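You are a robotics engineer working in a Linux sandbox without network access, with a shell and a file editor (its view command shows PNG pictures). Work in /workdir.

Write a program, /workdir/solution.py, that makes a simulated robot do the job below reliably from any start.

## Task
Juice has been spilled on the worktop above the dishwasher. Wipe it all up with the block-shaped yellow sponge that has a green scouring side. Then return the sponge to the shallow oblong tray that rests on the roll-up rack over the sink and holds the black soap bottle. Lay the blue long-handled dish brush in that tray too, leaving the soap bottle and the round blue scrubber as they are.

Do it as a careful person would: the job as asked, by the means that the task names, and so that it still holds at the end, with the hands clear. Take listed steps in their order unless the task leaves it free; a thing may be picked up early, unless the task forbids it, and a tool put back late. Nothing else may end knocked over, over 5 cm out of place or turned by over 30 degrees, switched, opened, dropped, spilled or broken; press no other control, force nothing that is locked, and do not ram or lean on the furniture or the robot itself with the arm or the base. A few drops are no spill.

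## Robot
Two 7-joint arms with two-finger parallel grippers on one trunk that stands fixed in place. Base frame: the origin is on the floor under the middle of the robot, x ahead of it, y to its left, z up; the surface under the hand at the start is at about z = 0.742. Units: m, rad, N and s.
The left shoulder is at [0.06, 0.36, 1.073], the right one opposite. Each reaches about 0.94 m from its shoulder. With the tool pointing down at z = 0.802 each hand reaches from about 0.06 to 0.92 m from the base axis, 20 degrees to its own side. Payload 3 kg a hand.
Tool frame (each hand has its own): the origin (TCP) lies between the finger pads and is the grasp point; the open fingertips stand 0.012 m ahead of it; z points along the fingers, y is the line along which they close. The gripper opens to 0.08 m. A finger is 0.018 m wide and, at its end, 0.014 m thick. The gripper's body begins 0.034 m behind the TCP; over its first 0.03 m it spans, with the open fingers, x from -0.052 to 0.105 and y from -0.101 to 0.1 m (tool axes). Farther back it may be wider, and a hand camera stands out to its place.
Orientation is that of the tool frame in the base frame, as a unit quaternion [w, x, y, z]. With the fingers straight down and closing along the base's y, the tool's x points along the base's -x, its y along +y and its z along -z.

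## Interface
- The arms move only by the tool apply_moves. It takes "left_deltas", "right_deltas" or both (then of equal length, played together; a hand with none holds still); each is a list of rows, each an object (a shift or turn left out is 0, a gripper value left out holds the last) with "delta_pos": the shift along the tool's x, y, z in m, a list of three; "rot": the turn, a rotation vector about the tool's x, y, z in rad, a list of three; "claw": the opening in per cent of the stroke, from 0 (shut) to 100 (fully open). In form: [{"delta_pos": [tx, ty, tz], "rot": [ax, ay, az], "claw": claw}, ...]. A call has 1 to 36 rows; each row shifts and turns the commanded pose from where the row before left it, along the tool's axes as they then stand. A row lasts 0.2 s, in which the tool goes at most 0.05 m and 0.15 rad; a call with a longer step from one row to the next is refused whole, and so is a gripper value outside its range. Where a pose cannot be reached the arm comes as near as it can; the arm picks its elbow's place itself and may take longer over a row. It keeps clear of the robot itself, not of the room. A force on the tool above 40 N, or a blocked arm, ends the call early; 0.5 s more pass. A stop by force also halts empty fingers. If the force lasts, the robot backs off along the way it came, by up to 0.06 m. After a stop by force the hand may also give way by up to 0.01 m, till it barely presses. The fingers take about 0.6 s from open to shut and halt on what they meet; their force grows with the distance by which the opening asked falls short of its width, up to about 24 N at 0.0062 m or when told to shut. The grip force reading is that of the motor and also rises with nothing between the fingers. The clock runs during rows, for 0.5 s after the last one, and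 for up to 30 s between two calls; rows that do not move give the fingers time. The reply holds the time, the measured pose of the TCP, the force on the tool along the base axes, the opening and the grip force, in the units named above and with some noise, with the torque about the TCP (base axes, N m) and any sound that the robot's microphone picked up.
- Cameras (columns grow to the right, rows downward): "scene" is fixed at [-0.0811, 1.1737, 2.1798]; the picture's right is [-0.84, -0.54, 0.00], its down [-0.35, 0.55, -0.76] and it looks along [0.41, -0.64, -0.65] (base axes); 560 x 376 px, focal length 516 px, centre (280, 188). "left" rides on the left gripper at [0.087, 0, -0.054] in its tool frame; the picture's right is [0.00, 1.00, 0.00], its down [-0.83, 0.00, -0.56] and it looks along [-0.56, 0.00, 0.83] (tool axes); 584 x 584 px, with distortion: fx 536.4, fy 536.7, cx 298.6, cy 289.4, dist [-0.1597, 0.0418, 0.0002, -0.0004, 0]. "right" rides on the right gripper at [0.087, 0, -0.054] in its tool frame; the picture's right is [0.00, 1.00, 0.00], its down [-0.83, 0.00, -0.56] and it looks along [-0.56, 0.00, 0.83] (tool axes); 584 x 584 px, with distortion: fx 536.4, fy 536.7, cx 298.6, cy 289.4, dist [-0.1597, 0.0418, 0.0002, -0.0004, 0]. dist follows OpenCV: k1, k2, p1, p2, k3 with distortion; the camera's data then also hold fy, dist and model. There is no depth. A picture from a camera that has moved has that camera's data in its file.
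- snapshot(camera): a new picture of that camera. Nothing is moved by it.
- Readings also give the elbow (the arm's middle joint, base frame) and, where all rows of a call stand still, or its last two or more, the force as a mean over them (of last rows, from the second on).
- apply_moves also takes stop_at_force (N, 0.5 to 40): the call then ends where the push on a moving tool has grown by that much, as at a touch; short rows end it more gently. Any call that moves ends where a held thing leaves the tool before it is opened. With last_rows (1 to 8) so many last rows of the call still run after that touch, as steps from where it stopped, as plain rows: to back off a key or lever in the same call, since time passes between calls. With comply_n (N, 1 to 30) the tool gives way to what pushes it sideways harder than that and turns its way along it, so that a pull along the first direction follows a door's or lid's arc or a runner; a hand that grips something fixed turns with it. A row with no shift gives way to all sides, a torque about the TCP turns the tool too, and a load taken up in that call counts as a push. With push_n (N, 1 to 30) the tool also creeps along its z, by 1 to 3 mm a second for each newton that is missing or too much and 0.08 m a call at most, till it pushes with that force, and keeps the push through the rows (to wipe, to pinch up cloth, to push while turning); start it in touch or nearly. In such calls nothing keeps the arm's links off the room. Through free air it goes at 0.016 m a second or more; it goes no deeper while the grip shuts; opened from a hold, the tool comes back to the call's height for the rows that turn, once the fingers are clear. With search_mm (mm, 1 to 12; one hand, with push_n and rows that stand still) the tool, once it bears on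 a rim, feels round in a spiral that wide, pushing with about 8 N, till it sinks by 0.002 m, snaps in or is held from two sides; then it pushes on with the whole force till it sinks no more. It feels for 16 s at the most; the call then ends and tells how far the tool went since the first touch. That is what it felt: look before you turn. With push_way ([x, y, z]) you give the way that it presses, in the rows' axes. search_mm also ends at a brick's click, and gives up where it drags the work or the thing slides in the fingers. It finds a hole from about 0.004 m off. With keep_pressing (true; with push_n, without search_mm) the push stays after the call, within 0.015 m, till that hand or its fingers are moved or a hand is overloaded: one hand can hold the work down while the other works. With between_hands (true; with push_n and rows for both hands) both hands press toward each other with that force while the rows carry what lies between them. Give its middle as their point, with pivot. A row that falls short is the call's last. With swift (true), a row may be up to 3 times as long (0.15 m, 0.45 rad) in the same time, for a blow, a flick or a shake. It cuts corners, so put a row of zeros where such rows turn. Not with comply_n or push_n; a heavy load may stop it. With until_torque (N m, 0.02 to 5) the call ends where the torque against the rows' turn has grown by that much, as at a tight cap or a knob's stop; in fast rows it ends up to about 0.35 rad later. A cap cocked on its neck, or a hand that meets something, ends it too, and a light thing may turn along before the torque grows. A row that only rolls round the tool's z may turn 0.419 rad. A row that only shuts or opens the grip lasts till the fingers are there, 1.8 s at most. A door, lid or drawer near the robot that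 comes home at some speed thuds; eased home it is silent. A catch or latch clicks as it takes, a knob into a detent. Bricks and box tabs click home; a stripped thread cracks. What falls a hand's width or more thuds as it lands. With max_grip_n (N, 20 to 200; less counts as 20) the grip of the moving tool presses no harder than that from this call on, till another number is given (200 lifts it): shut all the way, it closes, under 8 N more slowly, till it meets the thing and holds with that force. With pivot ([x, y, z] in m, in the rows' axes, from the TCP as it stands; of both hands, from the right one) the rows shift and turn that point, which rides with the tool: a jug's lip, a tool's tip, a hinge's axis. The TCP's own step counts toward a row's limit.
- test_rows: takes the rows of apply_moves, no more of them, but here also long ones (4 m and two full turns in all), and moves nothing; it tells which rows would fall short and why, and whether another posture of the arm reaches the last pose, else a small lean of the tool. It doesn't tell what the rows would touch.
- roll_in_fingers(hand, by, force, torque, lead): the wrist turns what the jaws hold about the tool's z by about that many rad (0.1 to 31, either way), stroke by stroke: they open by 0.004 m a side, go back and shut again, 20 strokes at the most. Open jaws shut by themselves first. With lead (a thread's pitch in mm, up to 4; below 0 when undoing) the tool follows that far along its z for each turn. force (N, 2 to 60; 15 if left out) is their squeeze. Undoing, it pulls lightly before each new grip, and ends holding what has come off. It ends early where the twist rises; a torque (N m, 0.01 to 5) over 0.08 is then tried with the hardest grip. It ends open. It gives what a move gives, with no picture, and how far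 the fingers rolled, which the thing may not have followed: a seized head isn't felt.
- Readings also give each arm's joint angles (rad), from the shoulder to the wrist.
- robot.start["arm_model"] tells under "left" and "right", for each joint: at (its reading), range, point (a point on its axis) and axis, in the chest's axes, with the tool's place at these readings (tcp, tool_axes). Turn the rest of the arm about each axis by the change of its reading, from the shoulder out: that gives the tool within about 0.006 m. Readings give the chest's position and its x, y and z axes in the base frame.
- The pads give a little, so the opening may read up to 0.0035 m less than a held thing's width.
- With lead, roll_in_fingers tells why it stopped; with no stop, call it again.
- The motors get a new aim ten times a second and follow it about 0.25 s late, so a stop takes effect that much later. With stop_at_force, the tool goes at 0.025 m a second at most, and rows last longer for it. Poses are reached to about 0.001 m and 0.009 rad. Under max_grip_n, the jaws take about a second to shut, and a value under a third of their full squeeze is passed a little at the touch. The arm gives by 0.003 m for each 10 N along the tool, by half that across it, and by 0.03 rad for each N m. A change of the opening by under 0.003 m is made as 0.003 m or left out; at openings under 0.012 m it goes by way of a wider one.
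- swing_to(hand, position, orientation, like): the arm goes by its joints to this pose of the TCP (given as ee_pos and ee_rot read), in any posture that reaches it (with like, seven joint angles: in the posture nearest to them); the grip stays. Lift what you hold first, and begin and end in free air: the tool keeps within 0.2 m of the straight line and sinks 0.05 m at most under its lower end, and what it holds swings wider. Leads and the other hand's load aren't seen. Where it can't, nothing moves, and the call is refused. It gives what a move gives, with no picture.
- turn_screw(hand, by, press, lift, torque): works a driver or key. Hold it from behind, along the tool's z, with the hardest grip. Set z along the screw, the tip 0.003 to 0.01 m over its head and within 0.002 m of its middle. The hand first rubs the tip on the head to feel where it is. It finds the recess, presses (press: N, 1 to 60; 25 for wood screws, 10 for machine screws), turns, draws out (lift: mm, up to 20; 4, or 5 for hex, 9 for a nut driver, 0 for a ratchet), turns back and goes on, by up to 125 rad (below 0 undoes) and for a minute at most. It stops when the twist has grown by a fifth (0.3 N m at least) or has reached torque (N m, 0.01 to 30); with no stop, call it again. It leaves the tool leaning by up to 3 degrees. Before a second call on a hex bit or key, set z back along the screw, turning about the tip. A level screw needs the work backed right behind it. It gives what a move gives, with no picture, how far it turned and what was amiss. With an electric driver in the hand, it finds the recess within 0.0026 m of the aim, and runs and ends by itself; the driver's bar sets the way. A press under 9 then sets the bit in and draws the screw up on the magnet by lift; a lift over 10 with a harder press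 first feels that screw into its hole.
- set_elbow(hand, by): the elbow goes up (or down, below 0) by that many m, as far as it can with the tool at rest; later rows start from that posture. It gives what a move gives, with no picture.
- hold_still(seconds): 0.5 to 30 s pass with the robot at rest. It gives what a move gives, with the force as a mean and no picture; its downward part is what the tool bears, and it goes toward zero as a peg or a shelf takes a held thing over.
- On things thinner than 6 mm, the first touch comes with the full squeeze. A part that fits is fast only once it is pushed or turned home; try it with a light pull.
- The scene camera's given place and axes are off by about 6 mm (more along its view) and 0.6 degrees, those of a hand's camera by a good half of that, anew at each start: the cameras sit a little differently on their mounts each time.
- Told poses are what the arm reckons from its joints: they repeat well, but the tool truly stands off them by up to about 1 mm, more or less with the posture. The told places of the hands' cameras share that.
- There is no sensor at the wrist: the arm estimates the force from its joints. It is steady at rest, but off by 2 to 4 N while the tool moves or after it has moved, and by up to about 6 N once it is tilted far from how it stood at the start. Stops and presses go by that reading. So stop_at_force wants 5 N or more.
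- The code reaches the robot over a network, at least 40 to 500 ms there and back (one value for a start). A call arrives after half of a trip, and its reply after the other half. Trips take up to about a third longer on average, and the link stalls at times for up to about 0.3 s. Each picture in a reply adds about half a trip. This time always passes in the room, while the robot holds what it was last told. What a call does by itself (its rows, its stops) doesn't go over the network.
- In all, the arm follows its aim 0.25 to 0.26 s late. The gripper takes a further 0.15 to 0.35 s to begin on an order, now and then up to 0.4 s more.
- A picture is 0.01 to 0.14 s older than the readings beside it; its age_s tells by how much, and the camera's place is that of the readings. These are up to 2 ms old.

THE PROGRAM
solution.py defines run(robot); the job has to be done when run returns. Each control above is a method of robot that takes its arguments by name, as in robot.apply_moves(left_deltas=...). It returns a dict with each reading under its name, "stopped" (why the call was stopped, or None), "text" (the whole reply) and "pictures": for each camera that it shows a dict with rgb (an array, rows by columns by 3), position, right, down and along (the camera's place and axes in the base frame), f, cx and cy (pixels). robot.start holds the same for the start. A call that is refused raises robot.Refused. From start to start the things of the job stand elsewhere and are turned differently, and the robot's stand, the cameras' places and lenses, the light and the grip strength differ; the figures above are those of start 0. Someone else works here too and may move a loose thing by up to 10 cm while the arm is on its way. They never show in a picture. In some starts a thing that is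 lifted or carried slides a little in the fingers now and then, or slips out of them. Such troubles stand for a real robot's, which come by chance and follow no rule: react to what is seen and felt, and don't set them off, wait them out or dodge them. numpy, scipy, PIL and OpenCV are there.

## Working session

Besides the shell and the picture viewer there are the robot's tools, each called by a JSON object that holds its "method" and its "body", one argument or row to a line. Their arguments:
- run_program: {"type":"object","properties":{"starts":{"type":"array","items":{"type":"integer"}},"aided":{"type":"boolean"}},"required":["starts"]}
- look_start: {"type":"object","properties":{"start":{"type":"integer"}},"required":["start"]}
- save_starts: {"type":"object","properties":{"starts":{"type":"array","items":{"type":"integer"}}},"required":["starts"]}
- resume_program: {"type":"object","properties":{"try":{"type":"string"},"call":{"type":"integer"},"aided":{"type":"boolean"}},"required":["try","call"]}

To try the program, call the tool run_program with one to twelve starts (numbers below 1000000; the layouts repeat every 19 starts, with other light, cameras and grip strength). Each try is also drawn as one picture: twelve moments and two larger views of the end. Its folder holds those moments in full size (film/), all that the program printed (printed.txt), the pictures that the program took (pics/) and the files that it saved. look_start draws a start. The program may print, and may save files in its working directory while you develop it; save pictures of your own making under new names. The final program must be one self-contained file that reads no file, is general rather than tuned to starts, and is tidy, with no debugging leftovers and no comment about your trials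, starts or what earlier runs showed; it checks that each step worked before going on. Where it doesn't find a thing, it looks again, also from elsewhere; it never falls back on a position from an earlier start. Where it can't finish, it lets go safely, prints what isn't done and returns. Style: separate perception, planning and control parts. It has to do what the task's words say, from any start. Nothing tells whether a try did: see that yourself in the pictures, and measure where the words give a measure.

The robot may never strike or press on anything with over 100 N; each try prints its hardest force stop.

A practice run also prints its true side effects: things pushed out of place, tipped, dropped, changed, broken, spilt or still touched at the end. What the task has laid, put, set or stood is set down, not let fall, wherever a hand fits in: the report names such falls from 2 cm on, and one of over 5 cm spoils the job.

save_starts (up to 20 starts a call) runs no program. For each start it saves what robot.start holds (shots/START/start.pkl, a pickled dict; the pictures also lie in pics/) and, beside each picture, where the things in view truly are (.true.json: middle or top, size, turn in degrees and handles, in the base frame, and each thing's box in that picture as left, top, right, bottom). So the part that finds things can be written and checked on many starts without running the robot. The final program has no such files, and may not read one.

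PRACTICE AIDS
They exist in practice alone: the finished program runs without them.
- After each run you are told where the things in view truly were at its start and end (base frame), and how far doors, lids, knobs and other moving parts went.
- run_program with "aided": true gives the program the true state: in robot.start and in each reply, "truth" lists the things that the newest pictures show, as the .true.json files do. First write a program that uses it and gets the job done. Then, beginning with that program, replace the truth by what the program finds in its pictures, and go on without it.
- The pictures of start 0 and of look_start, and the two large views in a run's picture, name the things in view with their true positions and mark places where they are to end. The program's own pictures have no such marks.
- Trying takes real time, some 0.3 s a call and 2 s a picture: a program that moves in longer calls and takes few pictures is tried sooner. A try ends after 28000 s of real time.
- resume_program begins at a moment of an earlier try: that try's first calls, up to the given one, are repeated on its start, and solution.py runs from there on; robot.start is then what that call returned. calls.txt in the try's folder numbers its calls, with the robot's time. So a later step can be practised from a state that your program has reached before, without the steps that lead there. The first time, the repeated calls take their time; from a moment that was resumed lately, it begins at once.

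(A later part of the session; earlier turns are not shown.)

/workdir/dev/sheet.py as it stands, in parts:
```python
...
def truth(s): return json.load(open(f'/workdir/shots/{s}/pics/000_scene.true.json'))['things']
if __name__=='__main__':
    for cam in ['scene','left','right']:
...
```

View /workdir/out/sheet_scene0.png

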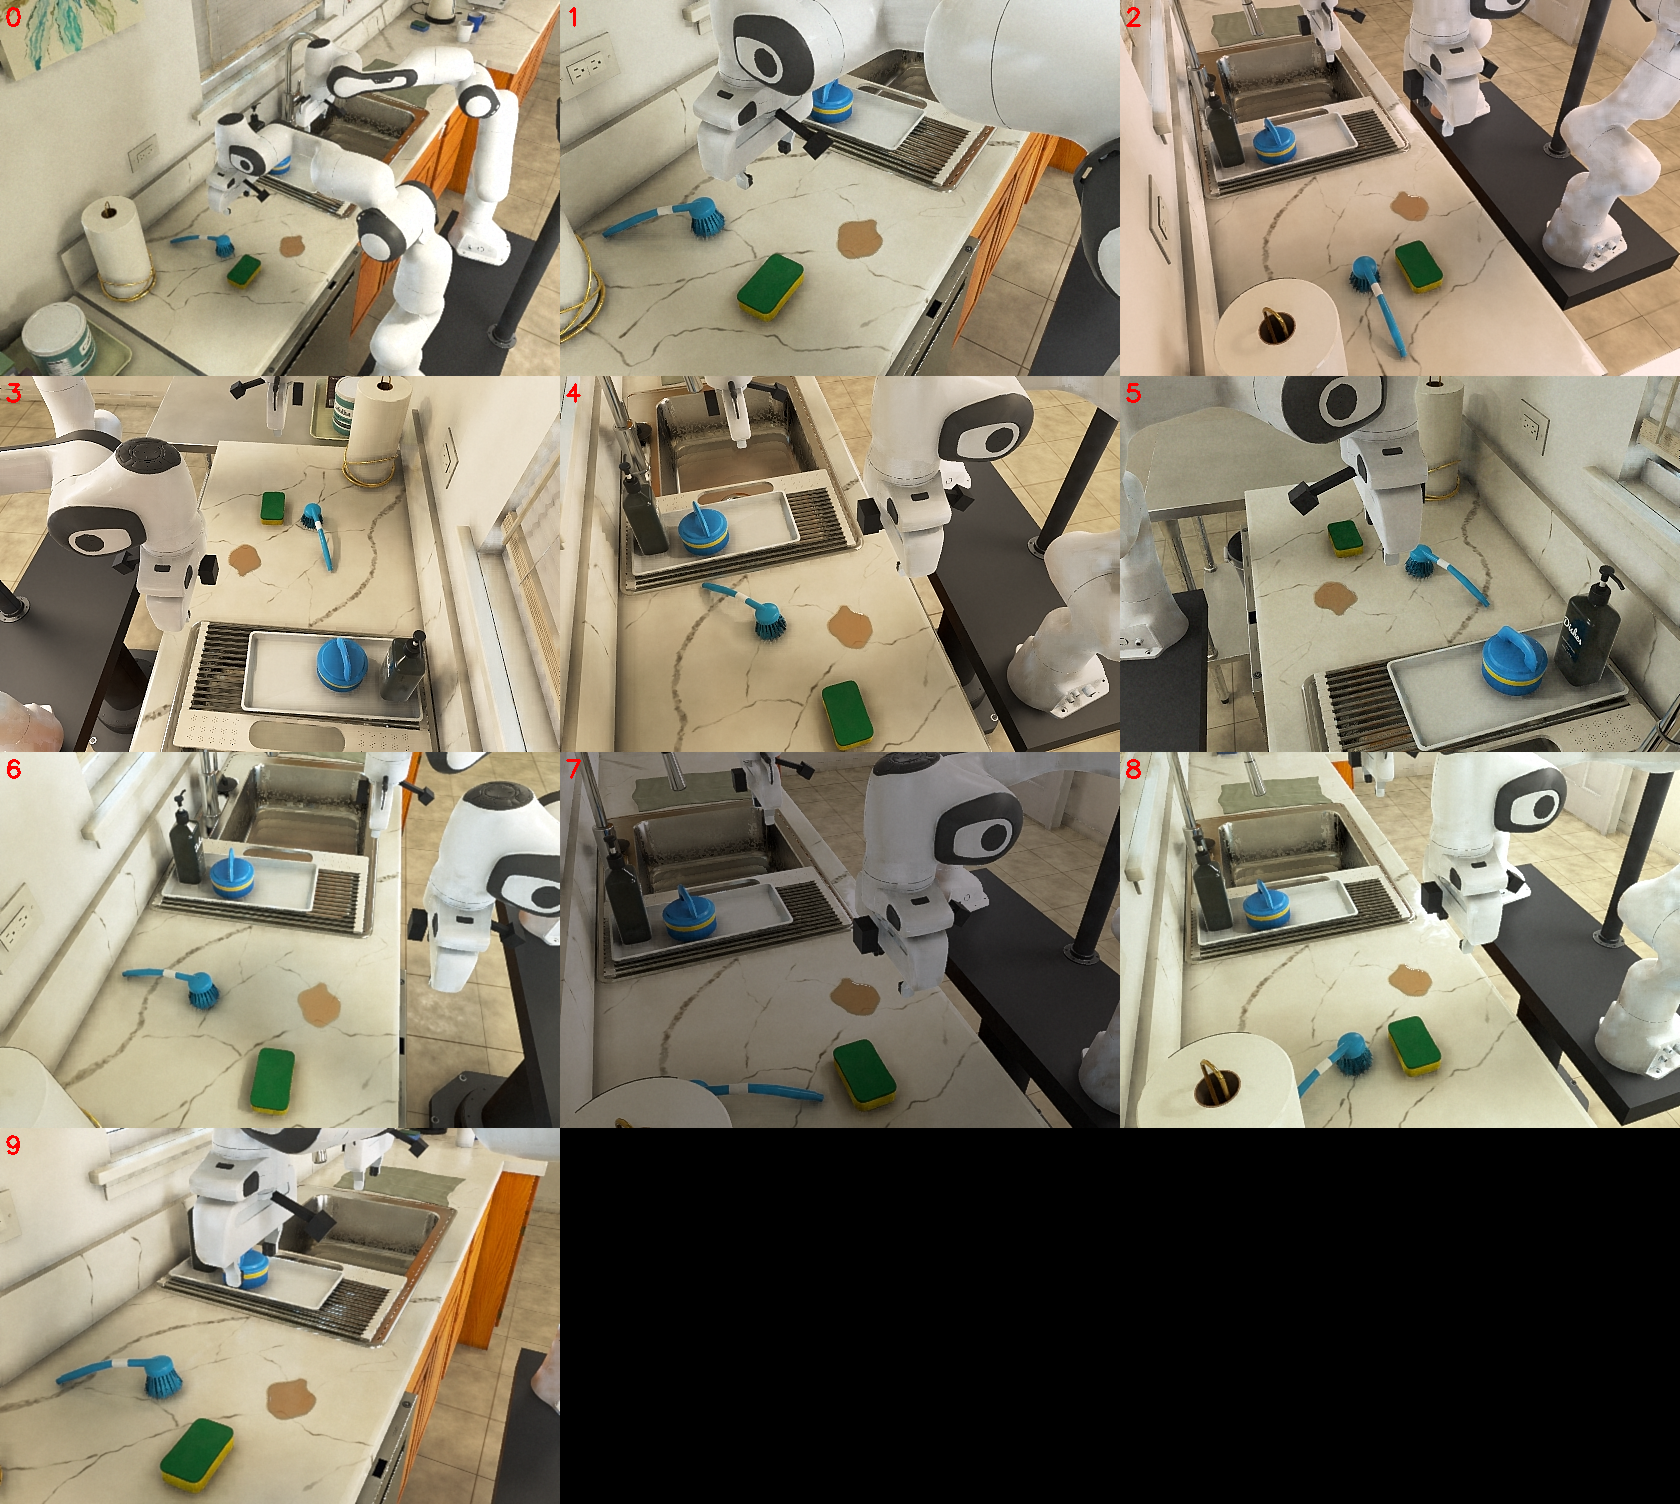

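View /workdir/out/sheet_scene1.png

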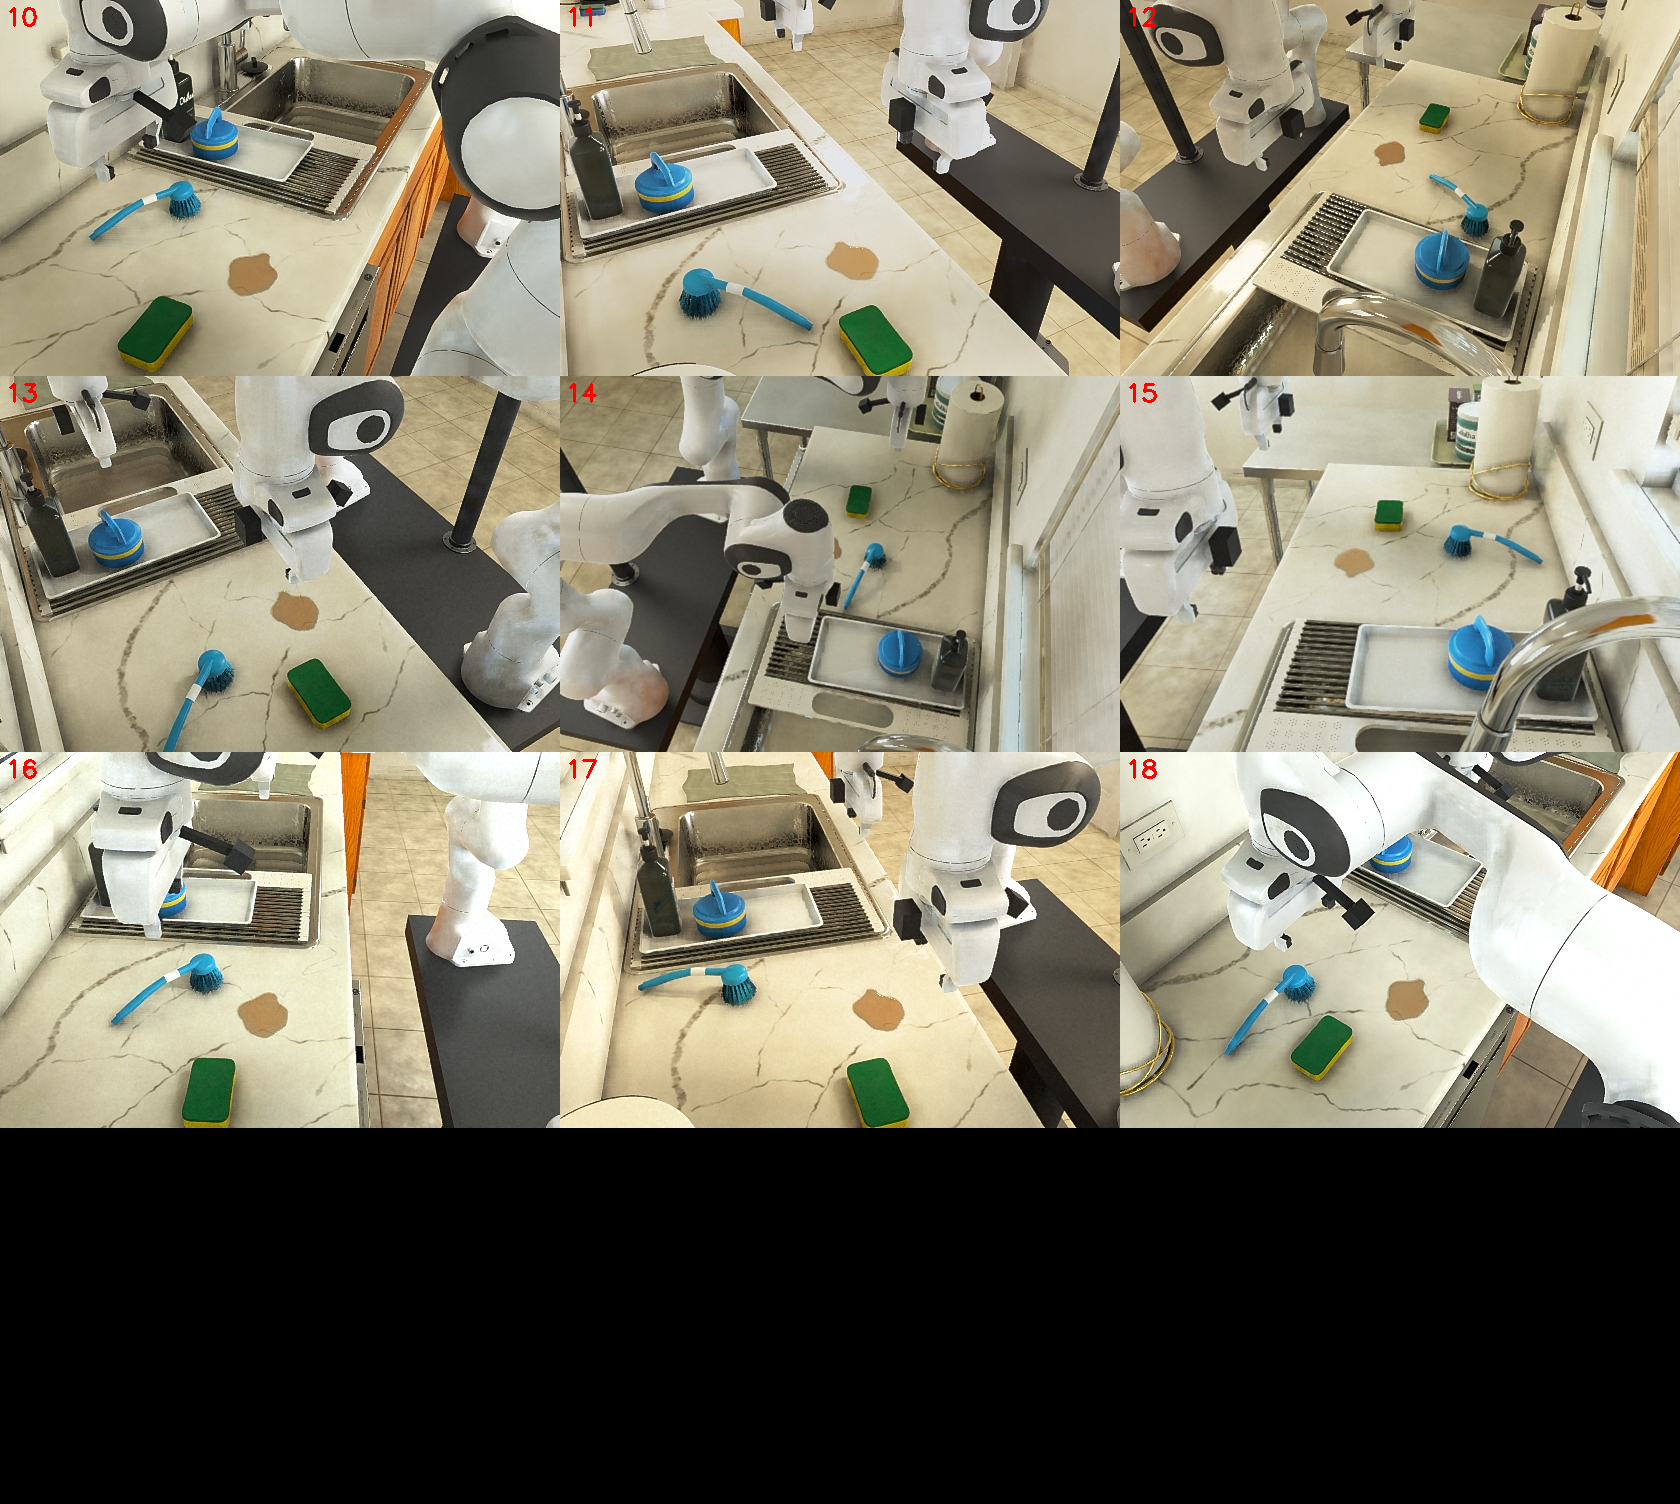

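View /workdir/out/sheet_left.png

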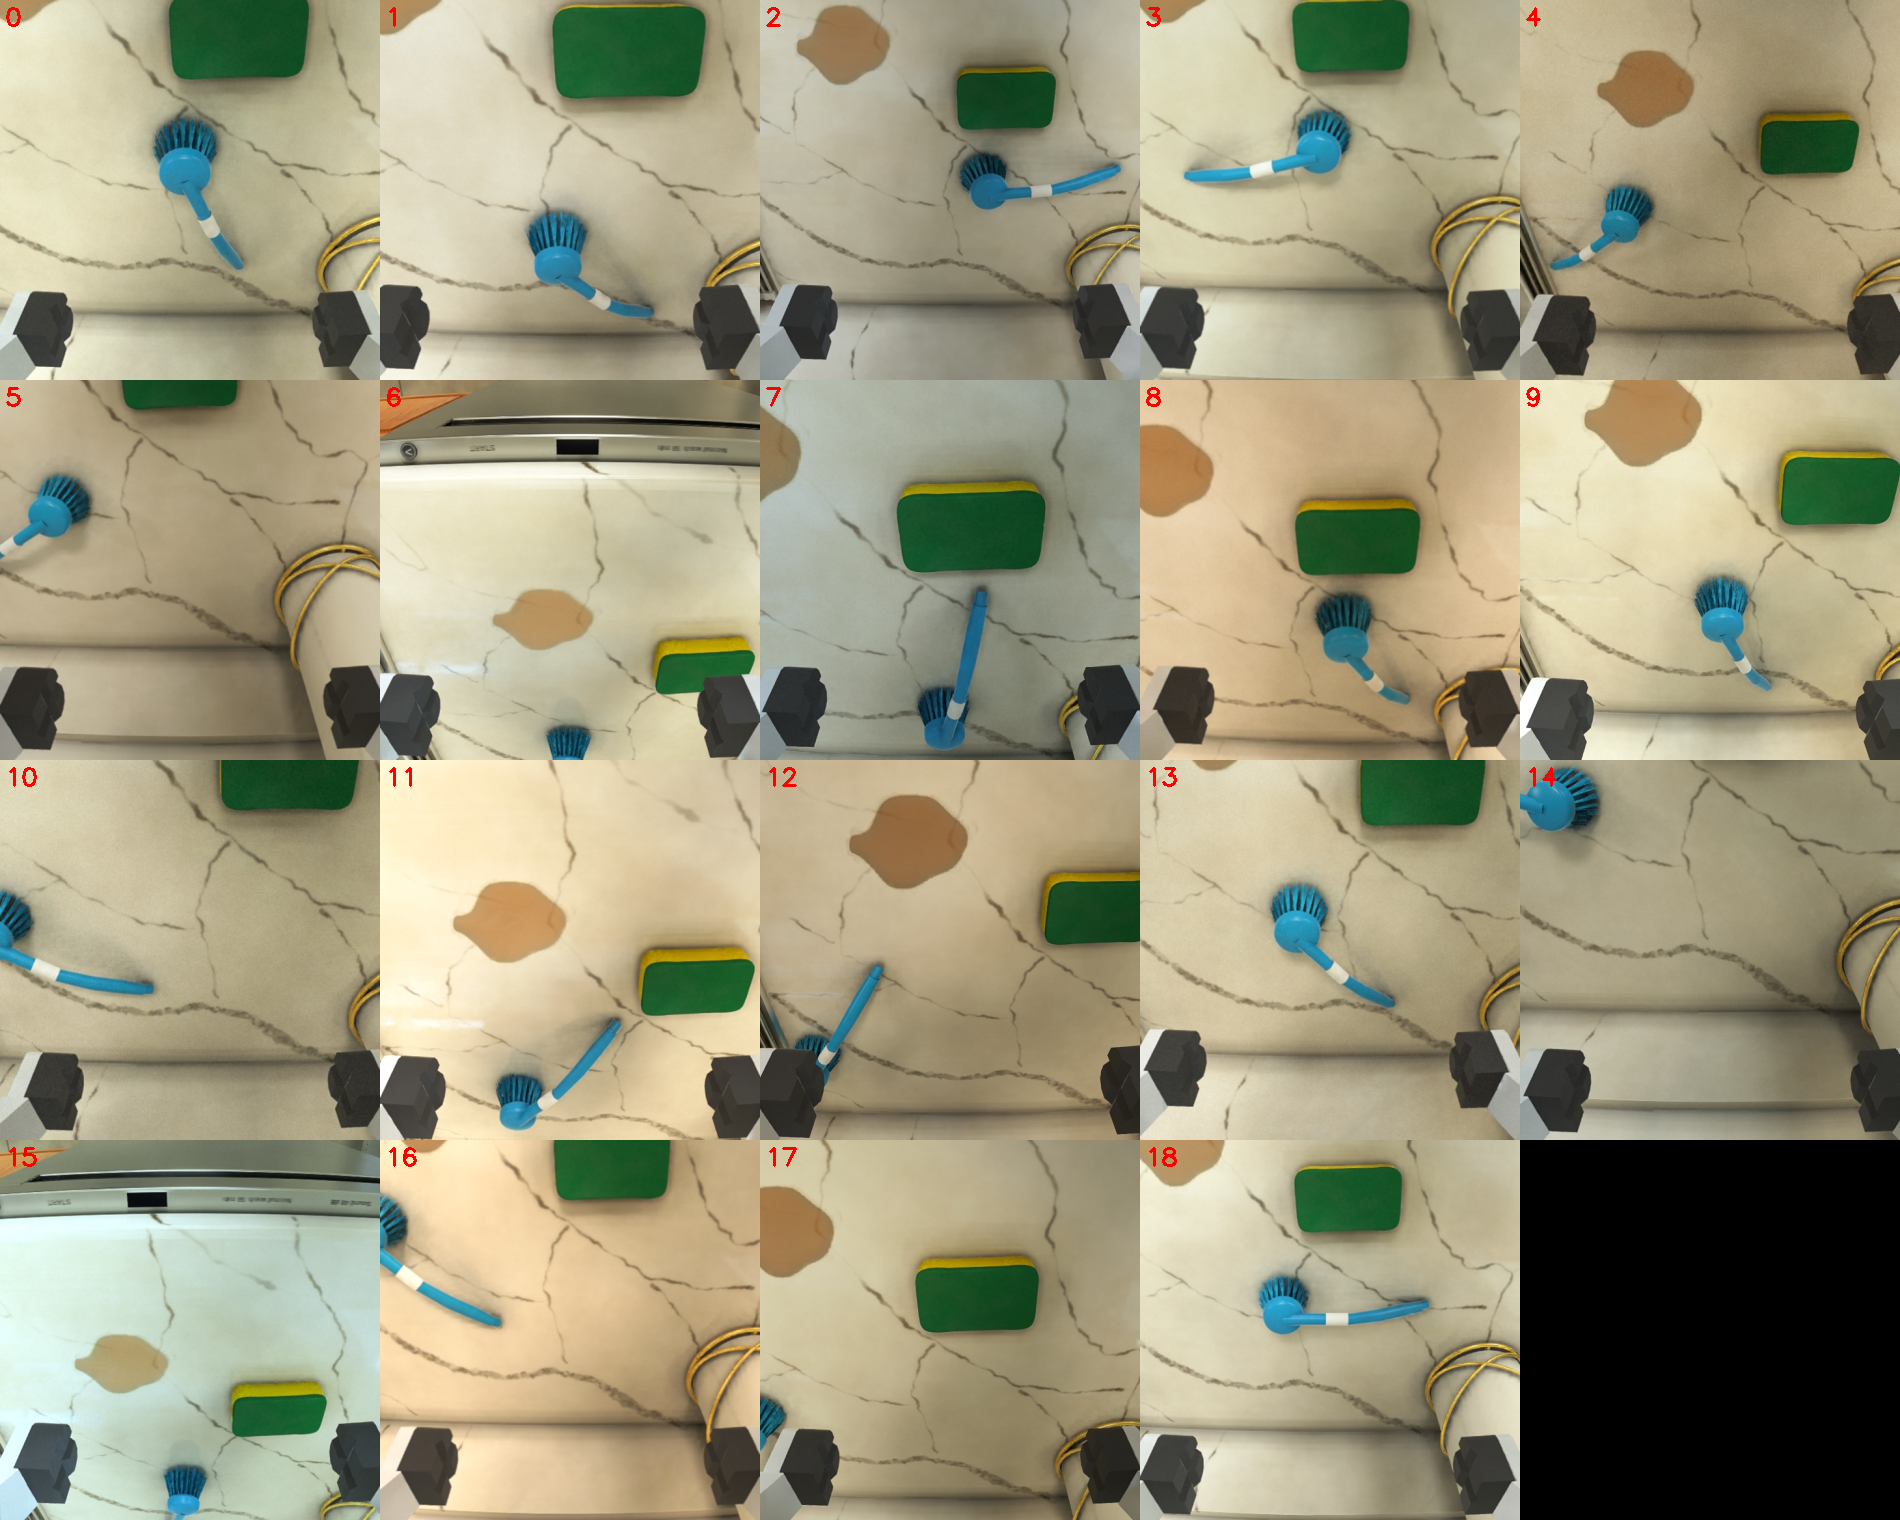

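View /workdir/out/sheet_right.png

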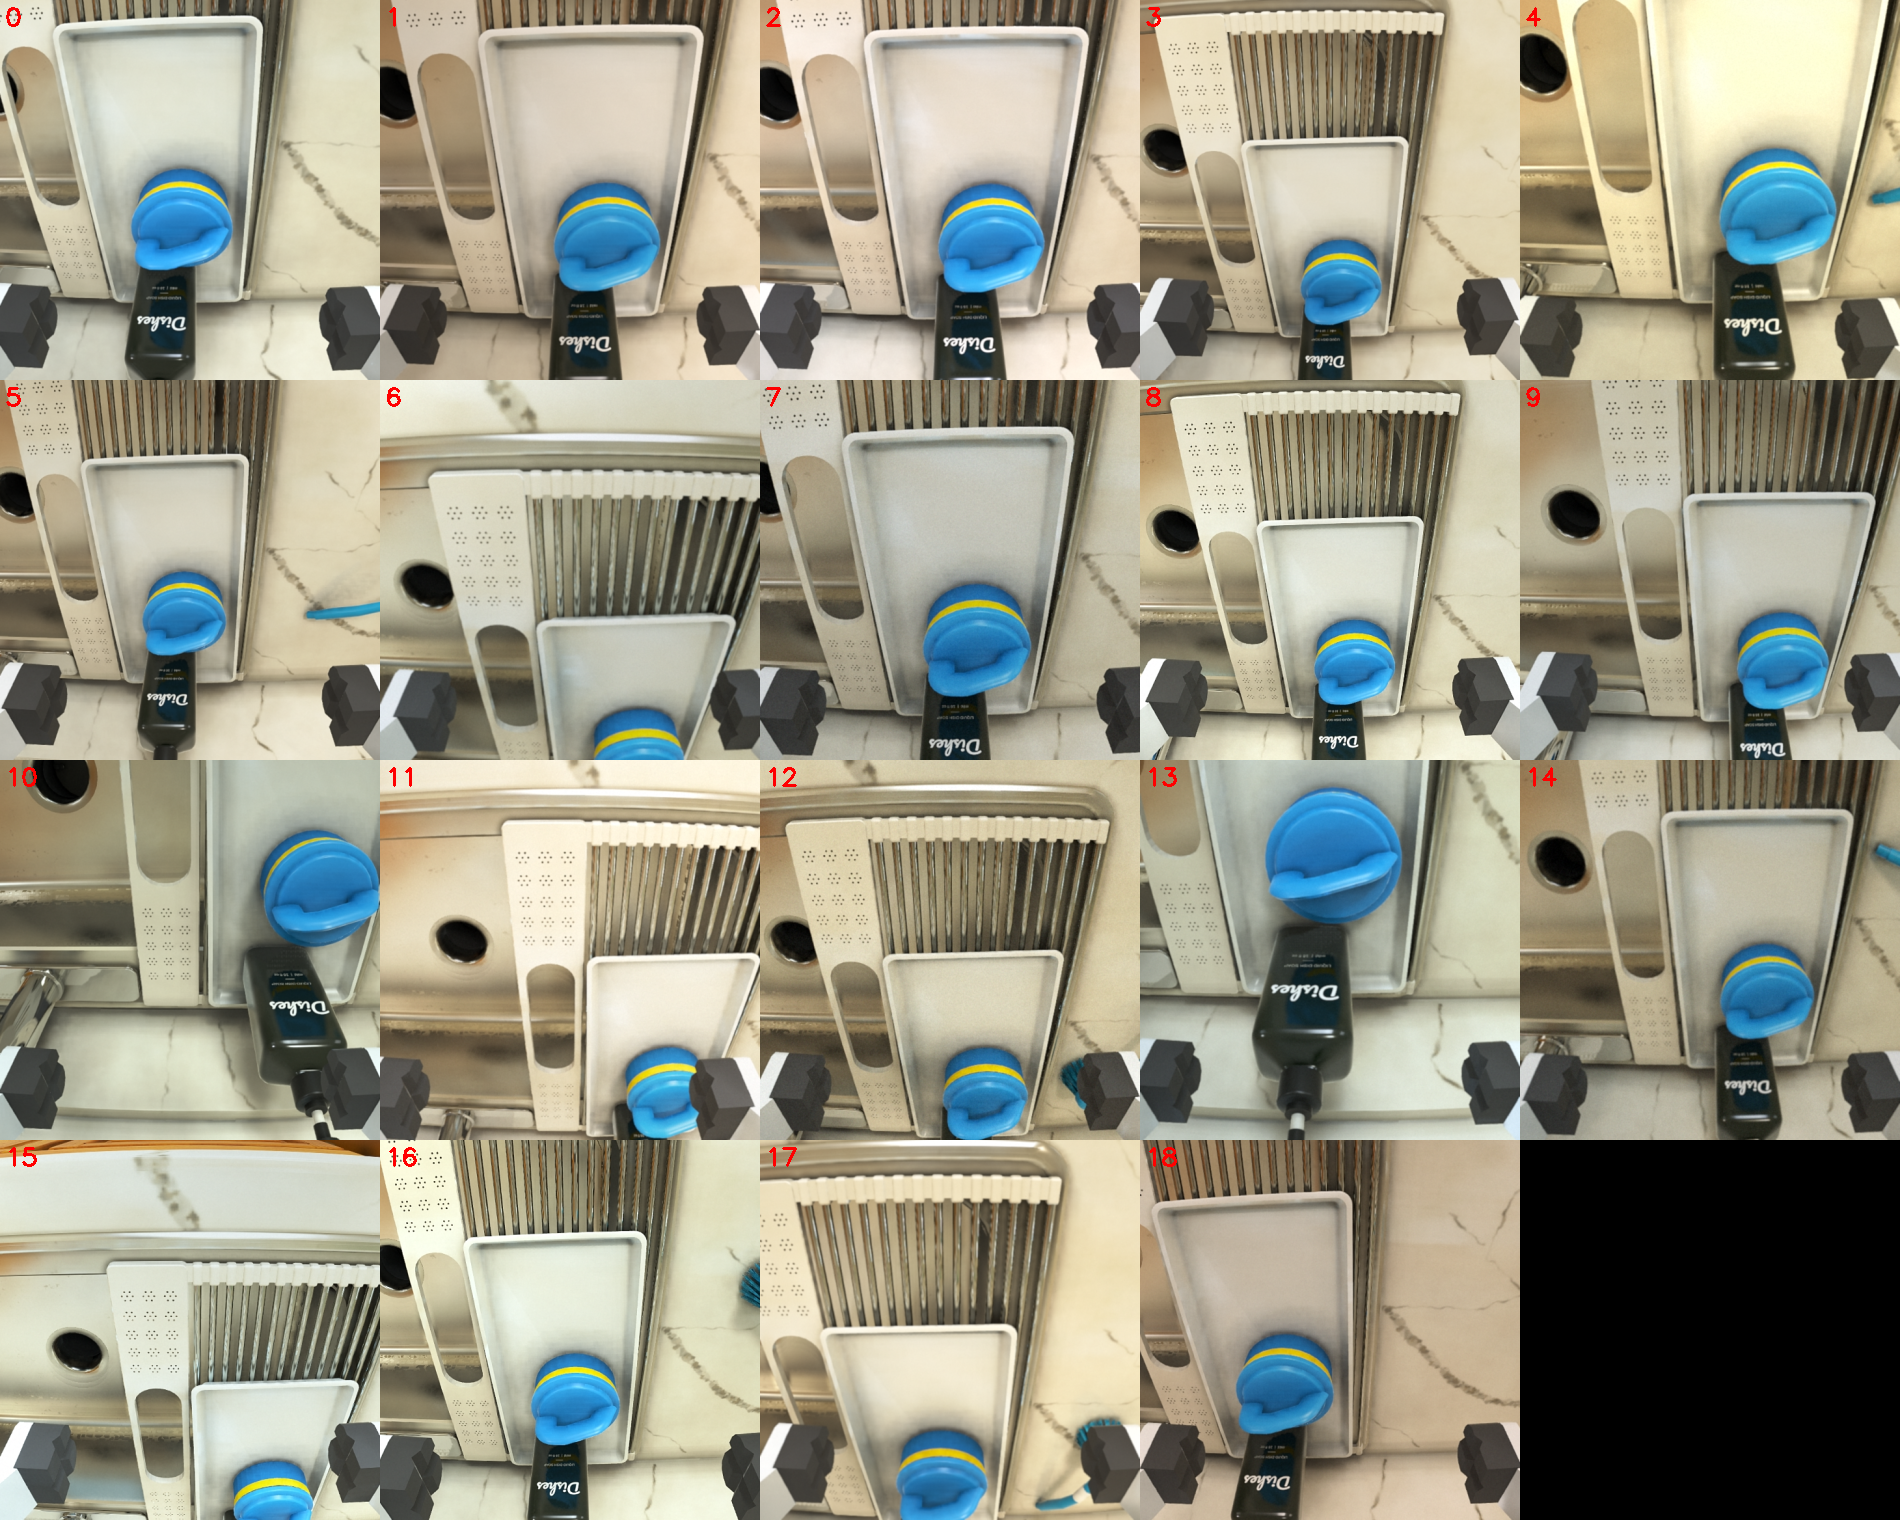

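View /workdir/runs/002_start1/pics/000_right.png

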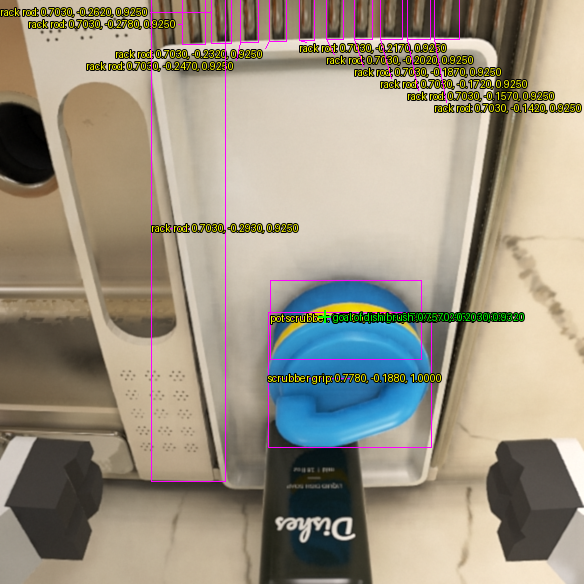

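```bash
cd /workdir; cat > dev/lib0.py <<'E'
import numpy as np, cv2, pickle, time
from scipy.spatial.transform import Rotation as Rot
DOWN=np.diag([-1.,1.,-1.])
def rz(a): return Rot.from_rotvec([0,0,a]).as_matrix()
def ry(a): return Rot.from_rotvec([0,a,0]).as_matrix()
def ori(yaw=0,lean=0): return rz(yaw)@ry(-lean)@DOWN
class Bot:
    def __init__(s,robot):
        s.r=robot; s.last=robot.start; s.n=0
    def pose(s,h):
        q=s.last[h+'_ee_rot']
        return np.array(s.last[h+'_ee_pos']),Rot.from_quat([q[1],q[2],q[3],q[0]]).as_matrix()
    def rows(s,h,wps,step=0.04,turn=0.12,claw=None):
        p,R=s.pose(h); rows=[]
        for (p1,R1) in wps:
            p1=np.array(p1,float); R1=R if R1 is None else R1
            w=Rot.from_matrix(R.T@R1).as_rotvec()
            n=max(1,int(np.ceil(max(np.linalg.norm(p1-p)/step,np.linalg.norm(w)/turn))))
            d=(p1-p)/n; dR=Rot.from_rotvec(w/n).as_matrix()
            for i in range(n):
                r={'delta_pos':(R.T@d).tolist(),'rot':(w/n).tolist()}
                if claw is not None: r['claw']=claw
                rows.append(r); R=R@dR
            p=p1
        return rows
    def call(s,h,rows,tag='',**kw):
        for i in range(0,len(rows),36):
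            t=time.time()
            s.last=s.r.apply_moves(**{h+'_deltas':rows[i:i+36]},**kw)
            L=s.last
            print(tag,'t',L['time_s'],'pos',L[h+'_ee_pos'],'F',L[h+'_force'],'T',L[h+'_torque'],'w',L[h+'_gripper_width'],'g',L[h+'_grip_force'],'stop',L['stopped'],'pics',list(L.get('pictures',{})),round(time.time()-t,1))
            if L['stopped']: break
        return s.last
    def go(s,h,p,R=None,tag='',step=0.04,claw=None,**kw):
        return s.call(h,s.rows(h,[(p,R)],step=step,claw=claw),tag,**kw)
    def snap(s,cam,name):
        r=s.r.snapshot(camera=cam)
        pickle.dump(r,open(name+'.pkl','wb'))
        return r
def thing(rep,name):
    t=rep['truth']
    if isinstance(t,dict): t=t['things']
    return [x for x in t if x['name']==name][0]
E
cat > dev/e1.py <<'E'
def run(robot):
    b=Bot(robot)
    print(robot.start['truth'])
    sp=np.array(thing(robot.start,'sponge')['centre'])
    br=np.array(thing(robot.start,'dish brush')['centre'])
    r=b.go('right',[0.55,-0.25,1.25],ori(0,0))
    print(r['text']); print(r.keys())
    r=b.go('right',[0.70,-0.155,1.3],ori(0,-0.45)); b.snap('right','tray0')
    r=b.go('right',[0.58,-0.155,1.12],ori(0,-0.1)); b.snap('right','tray1')
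    r=b.go('right',[0.5,-0.3,1.25],ori(0,0))
    k=0
    for yaw,lean,d in [(0,-0.5,0.3),(0,0.1,0.27),(-1.2,0.2,0.27),(-1.2,-0.4,0.27),(0.9,0.1,0.27),(0.36,-0.3,0.22)]:
        R=ori(yaw,lean)
        along=R@np.array([-0.56,0,0.83]); cam=br+[-0.01,0,0]-d*along
        p=cam-R@np.array([0.087,0,-0.054])
        b.go('left',p,R); r=b.snap('left','brush%d'%k); k+=1
    print(r['text'])
    for yaw,lean,d in [(0,-0.5,0.3),(0,0.0,0.25)]:
        R=ori(yaw,lean)
        along=R@np.array([-0.56,0,0.83]); cam=sp+[-0.01,-0.08,0]-d*along
        p=cam-R@np.array([0.087,0,-0.054])
        b.go('left',p,R); r=b.snap('left','sponge%d'%k); k+=1
    print(r['truth'])
E
cat dev/lib0.py dev/e1.py > solution.py
```

```text
(no output)
```

```bash
cd /workdir; sed -i 's/\[0.70,-0.155,1.3\],ori(0,-0.45)/[0.60,-0.155,1.2],ori(0,-0.3)/; s/\[(0,-0.5,0.3),(0,0.1,0.27),(-1.2,0.2,0.27),(-1.2,-0.4,0.27),(0.9,0.1,0.27),(0.36,-0.3,0.22)\]/[(0,-0.25,0.25),(0,0.25,0.27),(-0.7,0.2,0.25),(0.2,-0.1,0.27),(1.2,0.3,0.27),(0.9,0.0,0.22)]/' dev/e1.py; cat dev/lib0.py dev/e1.py > solution.py
```

```text
(no output)
```

{"method": "run_program", "body": {
  "starts": [0],
  "aided": true
}}

```text
start 0: the program ran to its end; ended at 27 s after 22 calls; force stops 0; side effects: none; picture: runs/003_start0/film.png
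truly, at the start (base frame, m): sponge middle [0.58, 0.35, 0.929]; dish brush middle [0.769, 0.334, 0.94], turned -159.0 degrees; scrubber grip middle [0.778, -0.138, 1.0], turned -78.0 degrees; soap pump middle [0.892, -0.166, 1.147], slid to -0.0 (shut 0.0, open 0.011); rack rod middle [0.703, -0.122, 0.925], turned to 0.0 degrees (shut 0.0, open 42.0); rack rod middle [0.703, -0.137, 0.925], turned to 0.0 degrees (shut 0.0, open 42.0); rack rod middle [0.703, -0.107, 0.925], turned to 0.0 degrees (shut 0.0, open 42.0); rack rod middle [0.703, -0.152, 0.925], turned to -0.0 degrees (shut 0.0, open 42.0); rack rod middle [0.703, -0.092, 0.925], turned to -0.0 degrees (shut 0.0, open 42.0); rack rod middle [0.703, -0.167, 0.925], turned to -0.0 degrees (shut 0.0, open 42.0); rack rod middle [0.703, -0.077, 0.925], turned to -0.0 degrees (shut 0.0, open 42.0); rack rod middle [0.703, -0.182, 0.925], turned to 0.0 degrees (shut 0.0, open 42.0); rack rod middle [0.703, -0.061, 0.925], turned to 0.0 degrees (shut 0.0, open 42.0); pot scrubber middle [0.778, -0.138, 0.953]; rack rod middle [0.703, -0.197, 0.925], turned to -0.0 degrees (shut 0.0, open 42.0); rack rod middle [0.703, -0.046, 0.925], turned to -0.0 degrees (shut 0.0, open 42.0)
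truly, at the end (base frame, m): sponge middle [0.58, 0.35, 0.929]; sponge tray top [0.757, -0.153, 0.932], turned -90.0 degrees; dish brush middle [0.769, 0.334, 0.94], turned -159.0 degrees; pull-down spray head middle [0.741, -0.456, 1.174], slid to -0.0 (shut 0.0, open 0.058); roll-up drying rack middle [0.703, -0.288, 0.924], turned -90.0 degrees; rack rod middle [0.703, -0.243, 0.925], turned to -0.0 degrees (shut 0.0, open 42.0); rack rod middle [0.703, -0.228, 0.925], turned to -0.0 degrees (shut 0.0, open 42.0); rack rod middle [0.703, -0.212, 0.925], turned to 0.0 degrees (shut 0.0, open 42.0); tap spout middle [0.863, -0.456, 1.251], turned to 0.0 degrees (shut 0.0, open 35.0); rack rod middle [0.703, -0.197, 0.925], turned to -0.0 degrees (shut 0.0, open 42.0); rack rod middle [0.703, -0.046, 0.925], turned to -0.0 degrees (shut 0.0, open 42.0); rack rod middle [0.703, -0.182, 0.925], turned to 0.0 degrees (shut 0.0, open 42.0); rack rod middle [0.703, -0.167, 0.925], turned to -0.0 degrees (shut 0.0, open 42.0); rack rod middle [0.703, -0.152, 0.925], turned to -0.0 degrees (shut 0.0, open 42.0); rack rod middle [0.703, -0.061, 0.925], turned to 0.0 degrees (shut 0.0, open 42.0); rack rod middle [0.703, -0.137, 0.925], turned to 0.0 degrees (shut 0.0, open 42.0)
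truly, parts that move: soap pump slides from 0 (shut) to 11 (open) mm: -0 at the start, -0 to -0 on the way, -0 at the end; rack rod turns from 0 (shut) to 42 (open) degrees: 0 at the start, 0 to 0 on the way, 0 at the end; rack rod turns from 0 (shut) to 42 (open) degrees: 0 at the start, 0 to 0 on the way, 0 at the end; rack rod turns from 0 (shut) to 42 (open) degrees: 0 at the start, 0 to 0 on the way, 0 at the end; rack rod turns from 0 (shut) to 42 (open) degrees: -0 at the start, -0 to -0 on the way, -0 at the end; rack rod turns from 0 (shut) to 42 (open) degrees: -0 at the start, -0 to -0 on the way, -0 at the end; rack rod turns from 0 (shut) to 42 (open) degrees: -0 at the start, -0 to -0 on the way, -0 at the end; rack rod turns from 0 (shut) to 42 (open) degrees: -0 at the start, -0 to -0 on the way, -0 at the end
49, 0.4, 0.939], [0.553, 0.298, 0.939]], 'top_z': 0.943}, {'name': 'sponge tray', 'top': [0.757, -0.153, 0.932], 'size': [0.15, 0.34], 'yaw': -90.0}, {'name': 'dish brush', 'centre': [0.769, 0.334, 0.94], 'size': [0.216, 0.054, 0.064], 'yaw': -159.0, 'tilt': 6, 'foot_top_z': [0.896, 0.984]}, {'name': 'roll-up drying rack', 'centre': [0.703, -0.288, 0.924], 'size': [0.073, 0.513, 0.009], 'yaw': -90.0, 'tilt': 0, 'foot_top_z': [0.92, 0.929]}, {'name': 'rack rod', 'centre': [0.703, -0.243, 0.925], 'moves': 'turns', 'axis': [1.0, 0.0, 0.0], 'pivot': [0.703, -0.25, 0.925], 'now': -0.0, 'shut_open': [0.0, 42.0]}, {'name': 'rack rod', 'centre': [0.703, -0.228, 0.925], 'moves': 'turns', 'axis': [1.0, 0.0, 0.0], 'pivot': [0.703, -0.235, 0.925], 'now': -0.0, 'shut_open': [0.0, 42.0]}, {'name': 'rack rod', 'centre': [0.703, -0.212, 0.925], 'moves': 'turns', 'axis': [1.0, 0.0, 0.0], 'pivot': [0.703, -0.22, 0.925], 'now': 0.0, 'shut_open': [0.0, 42.0]}, {'name':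 'tap spout', 'centre': [0.863, -0.456, 1.251], 'handles': [[0.812, -0.456, 1.326]], 'moves': 'turns', 'axis': [0.0, 0.0, 1.0], 'pivot': [0.928, -0.456, 1.062], 'now': 0.0, 'shut_open': [0.0, 35.0]}, {'name': 'rack rod', 'centre': [0.703, -0.197, 0.925], 'moves': 'turns', 'axis': [1.0, 0.0, 0.0], 'pivot': [0.703, -0.205, 0.925], 'now': -0.0, 'shut_open': [0.0, 42.0]}, {'name': 'rack rod', 'centre': [0.703, -0.046, 0.925], 'moves': 'turns', 'axis': [1.0, 0.0, 0.0], 'pivot': [0.703, -0.054, 0.925], 'now': -0.0, 'shut_open': [0.0, 42.0]}, {'name': 'rack rod', 'centre': [0.703, -0.182, 0.925], 'moves': 'turns', 'axis': [1.0, 0.0, 0.0], 'pivot': [0.703, -0.19, 0.925], 'now': 0.0, 'shut_open': [0.0, 42.0]}, {'name': 'rack rod', 'centre': [0.703, -0.167, 0.925], 'moves': 'turns', 'axis': [1.0, 0.0, 0.0], 'pivot': [0.703, -0.175, 0.925], 'now': -0.0, 'shut_open': [0.0, 42.0]}, {'name': 'rack rod', 'centre': [0.703, -0.152, 0.925], 'moves': 'turns', 'axis': [1.0, 0.0, 0.0], 'pivot': [0.703, -0.16, 0.925], 'now': -0.0, 'shut_open': [0.0, 42.0]}, {'name': 'rack rod', 'centre': [0.703, -0.061, 0.925], 'moves': 'turns', 'axis': [1.0, 0.0, 0.0], 'pivot': [0.703, -0.069, 0.925], 'now': 0.0, 'shut_open': [0.0, 42.0]}, {'name': 'rack rod', 'centre': [0.703, -0.137, 0.925], 'moves': 'turns', 'axis': [1.0, 0.0, 0.0], 'pivot': [0.703, -0.144, 0.925], 'now': 0.0, 'shut_open': [0.0, 42.0]}, {'name': 'scrubber grip', 'centre': [0.778, -0.138, 1.0], 'size': [0.108, 0.108, 0.056], 'yaw': -78.0, 'tilt': 0, 'foot_top_z': [0.972, 1.028]}]
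```

```bash
cd /workdir/runs/003_start0; ls . pics film | head -80; cut -c1-260 printed.txt | head -70; cat calls.txt | cut -c1-150 | head
```

```text
.:
brush0.pkl
brush1.pkl
brush2.pkl
brush3.pkl
brush4.pkl
brush5.pkl
calls.txt
film
film.png
pics
printed.txt
solution.py
sponge6.pkl
sponge7.pkl
tray0.pkl
tray1.pkl

film:
00_0s.png
01_0s.png
02_6s.png
03_6s.png
04_12s.png
05_12s.png
06_18s.png
07_18s.png
08_25s.png
09_25s.png
10_27s.png
11_27s.png

pics:
000_left.json
000_left.png
000_right.json
000_right.png
000_scene.json
000_scene.png
003_right.json
003_right.png
006_right.json
006_right.png
009_left.json
009_left.png
012_left.json
012_left.png
014_left.json
014_left.png
017_left.json
017_left.png
019_left.json
019_left.png
021_left.json
021_left.png
024_left.json
024_left.png
026_left.json
026_left.png
[{'name': 'sponge', 'centre': [0.58, 0.35, 0.929], 'corners': [[0.611, 0.3, 0.939], [0.607, 0.402, 0.939], [0.549, 0.4, 0.939], [0.553, 0.298, 0.939]], 'top_z': 0.943}, {'name': 'dish brush', 'centre': [0.769, 0.334, 0.94], 'size': [0.216, 0.054, 0.064], 'yaw'
 t 1.4 pos [0.5497, -0.2503, 1.2493] F [-0.5, 1.2, -1.5] T [-0.04, 0.06, 0.1] w 0.08 g 0.0 stop None pics [] 2.9
time_s: 1.4
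left_ee_pos: [0.6183, 0.3133, 1.1777]
left_ee_rot: [0.0, 0.0, 1.0, 0.0]
left_force: [-0.6, 0.1, -0.4]
left_torque: [0.06, -0.02, 0.12]
left_gripper_width: 0.08
left_grip_force: 0.0
left_joint angles: [0.093, -0.01, -0.009, 1.806, 0.0, 1.347, 0.084]
left_elbow: [0.139, 0.3531, 1.3902]
right_ee_pos: [0.5497, -0.2503, 1.2493]
right_ee_rot: [0.001, 0.0, 1.0, 0.002]
right_force: [-0.5, 1.2, -1.5]
right_torque: [-0.04, 0.06, 0.1]
right_gripper_width: 0.08
right_grip_force: 0.0
right_joint angles: [0.229, -0.18, -0.007, 1.815, 0.002, 1.504, 0.22]
right_elbow: [0.0839, -0.355, 1.3991]
right joints allow a turn about the tool's z of: [1.92, -3.84]
chest position: [0.0002, 0.0001, 1.0729]
chest axes: [[1.0, 0.0, -0.0002], [0.0, 1.0, -0.0001], [0.0002, 0.0001, 1.0]]
dict_keys(['stopped', 'text', 'time_s', 'left_ee_pos', 'left_ee_rot', 'left_force', 'left_torque', 'left_gripper_width', 'left_grip_force', 'left_joint angles', 'left_elbow', 'right_ee_pos', 'right_ee_rot', 'right_force', 'right_torque', 'right_gripper_width',
 t 3.4 pos [0.5998, -0.1565, 1.2015] F [-1.1, -2.0, 0.2] T [0.26, -0.16, -0.01] w 0.08 g 0.1 stop None pics [] 3.5
 t 5.6 pos [0.5804, -0.1535, 1.1193] F [-0.5, -1.3, -0.3] T [0.21, -0.13, -0.05] w 0.08 g 0.1 stop None pics [] 3.6
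 t 7.8 pos [0.4988, -0.3002, 1.2495] F [-0.2, 0.0, 1.6] T [0.04, -0.02, -0.03] w 0.08 g 0.0 stop None pics [] 3.9
 t 9.4 pos [0.7457, 0.3343, 1.101] F [0.0, 0.4, 0.7] T [0.01, -0.02, 0.29] w 0.08 g 0.1 stop None pics [] 2.8
 t 12.0 pos [0.655, 0.3346, 1.0895] F [-1.9, -0.2, 1.1] T [0.09, -0.1, 0.09] w 0.08 g 0.1 stop None pics [] 4.2
 t 14.8 pos [0.6957, 0.3862, 1.0809] F [-0.5, -1.0, 0.0] T [0.08, -0.01, 0.17] w 0.08 g 0.0 stop None pics [] 4.5
 t 18.0 pos [0.7129, 0.3246, 1.1143] F [-1.5, 0.3, 0.3] T [0.06, -0.15, 0.03] w 0.08 g 0.1 stop None pics [] 5.2
 t 20.6 pos [0.718, 0.2304, 1.0846] F [-1.1, -0.3, 0.6] T [0.09, 0.03, 0.16] w 0.08 g 0.1 stop None pics [] 4.4
 t 22.3 pos [0.7371, 0.3051, 1.0685] F [-0.4, -0.7, 0.8] T [0.07, 0.03, 0.07] w 0.08 g 0.0 stop None pics [] 2.7
taken
 t 24.9 pos [0.5926, 0.2698, 1.1385] F [0.3, 0.3, 0.2] T [-0.07, 0.03, 0.13] w 0.08 g 0.1 stop None pics [] 4.2
 t 26.8 pos [0.5164, 0.2692, 1.082] F [0.3, 0.2, 0.0] T [0.06, 0.02, 0.1] w 0.08 g 0.1 stop None pics [] 2.7
[{'name': 'sponge', 'centre': [0.58, 0.35, 0.929], 'corners': [[0.611, 0.3, 0.939], [0.607, 0.402, 0.939], [0.549, 0.4, 0.939], [0.553, 0.298, 0.939]], 'top_z': 0.943}, {'name': 'sponge tray', 'top': [0.757, -0.153, 0.932], 'size': [0.15, 0.34], 'yaw': -90.0},
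1 1.4 s apply_moves
2 3.4 s apply_moves
3 3.5 s snapshot
4 5.6 s apply_moves
5 5.7 s snapshot
6 7.8 s apply_moves
7 9.4 s apply_moves
8 9.5 s snapshot
9 12.0 s apply_moves
10 12.1 s snapshot
```

```bash
cd /workdir; cat > dev/mont.py <<'E'
import sys,cv2,numpy as np
def mont(files,out,cols=4,size=None):
    ims=[]
    for f in files:
        im=cv2.imread(f)
        if size: im=cv2.resize(im,(size,int(size*im.shape[0]/im.shape[1])),interpolation=cv2.INTER_AREA)
        cv2.putText(im,f.split('/')[-1][:-4],(4,16),0,0.5,(0,0,255),1)
        ims.append(im)
    H=max(i.shape[0] for i in ims); W=max(i.shape[1] for i in ims)
    rows=(len(ims)+cols-1)//cols
    M=np.zeros((rows*H,cols*W,3),np.uint8)
    for k,i in enumerate(ims): M[k//cols*H:k//cols*H+i.shape[0],k%cols*W:k%cols*W+i.shape[1]]=i
    cv2.imwrite(out,M)
if __name__=='__main__':
    mont(sys.argv[3:],'/workdir/out/m.png',int(sys.argv[1]),int(sys.argv[2]))
E
python3 dev/mont.py 4 440 runs/003_start0/pics/00[369]*.png runs/003_start0/pics/0[12]*.png
```

```text
(no output)
```

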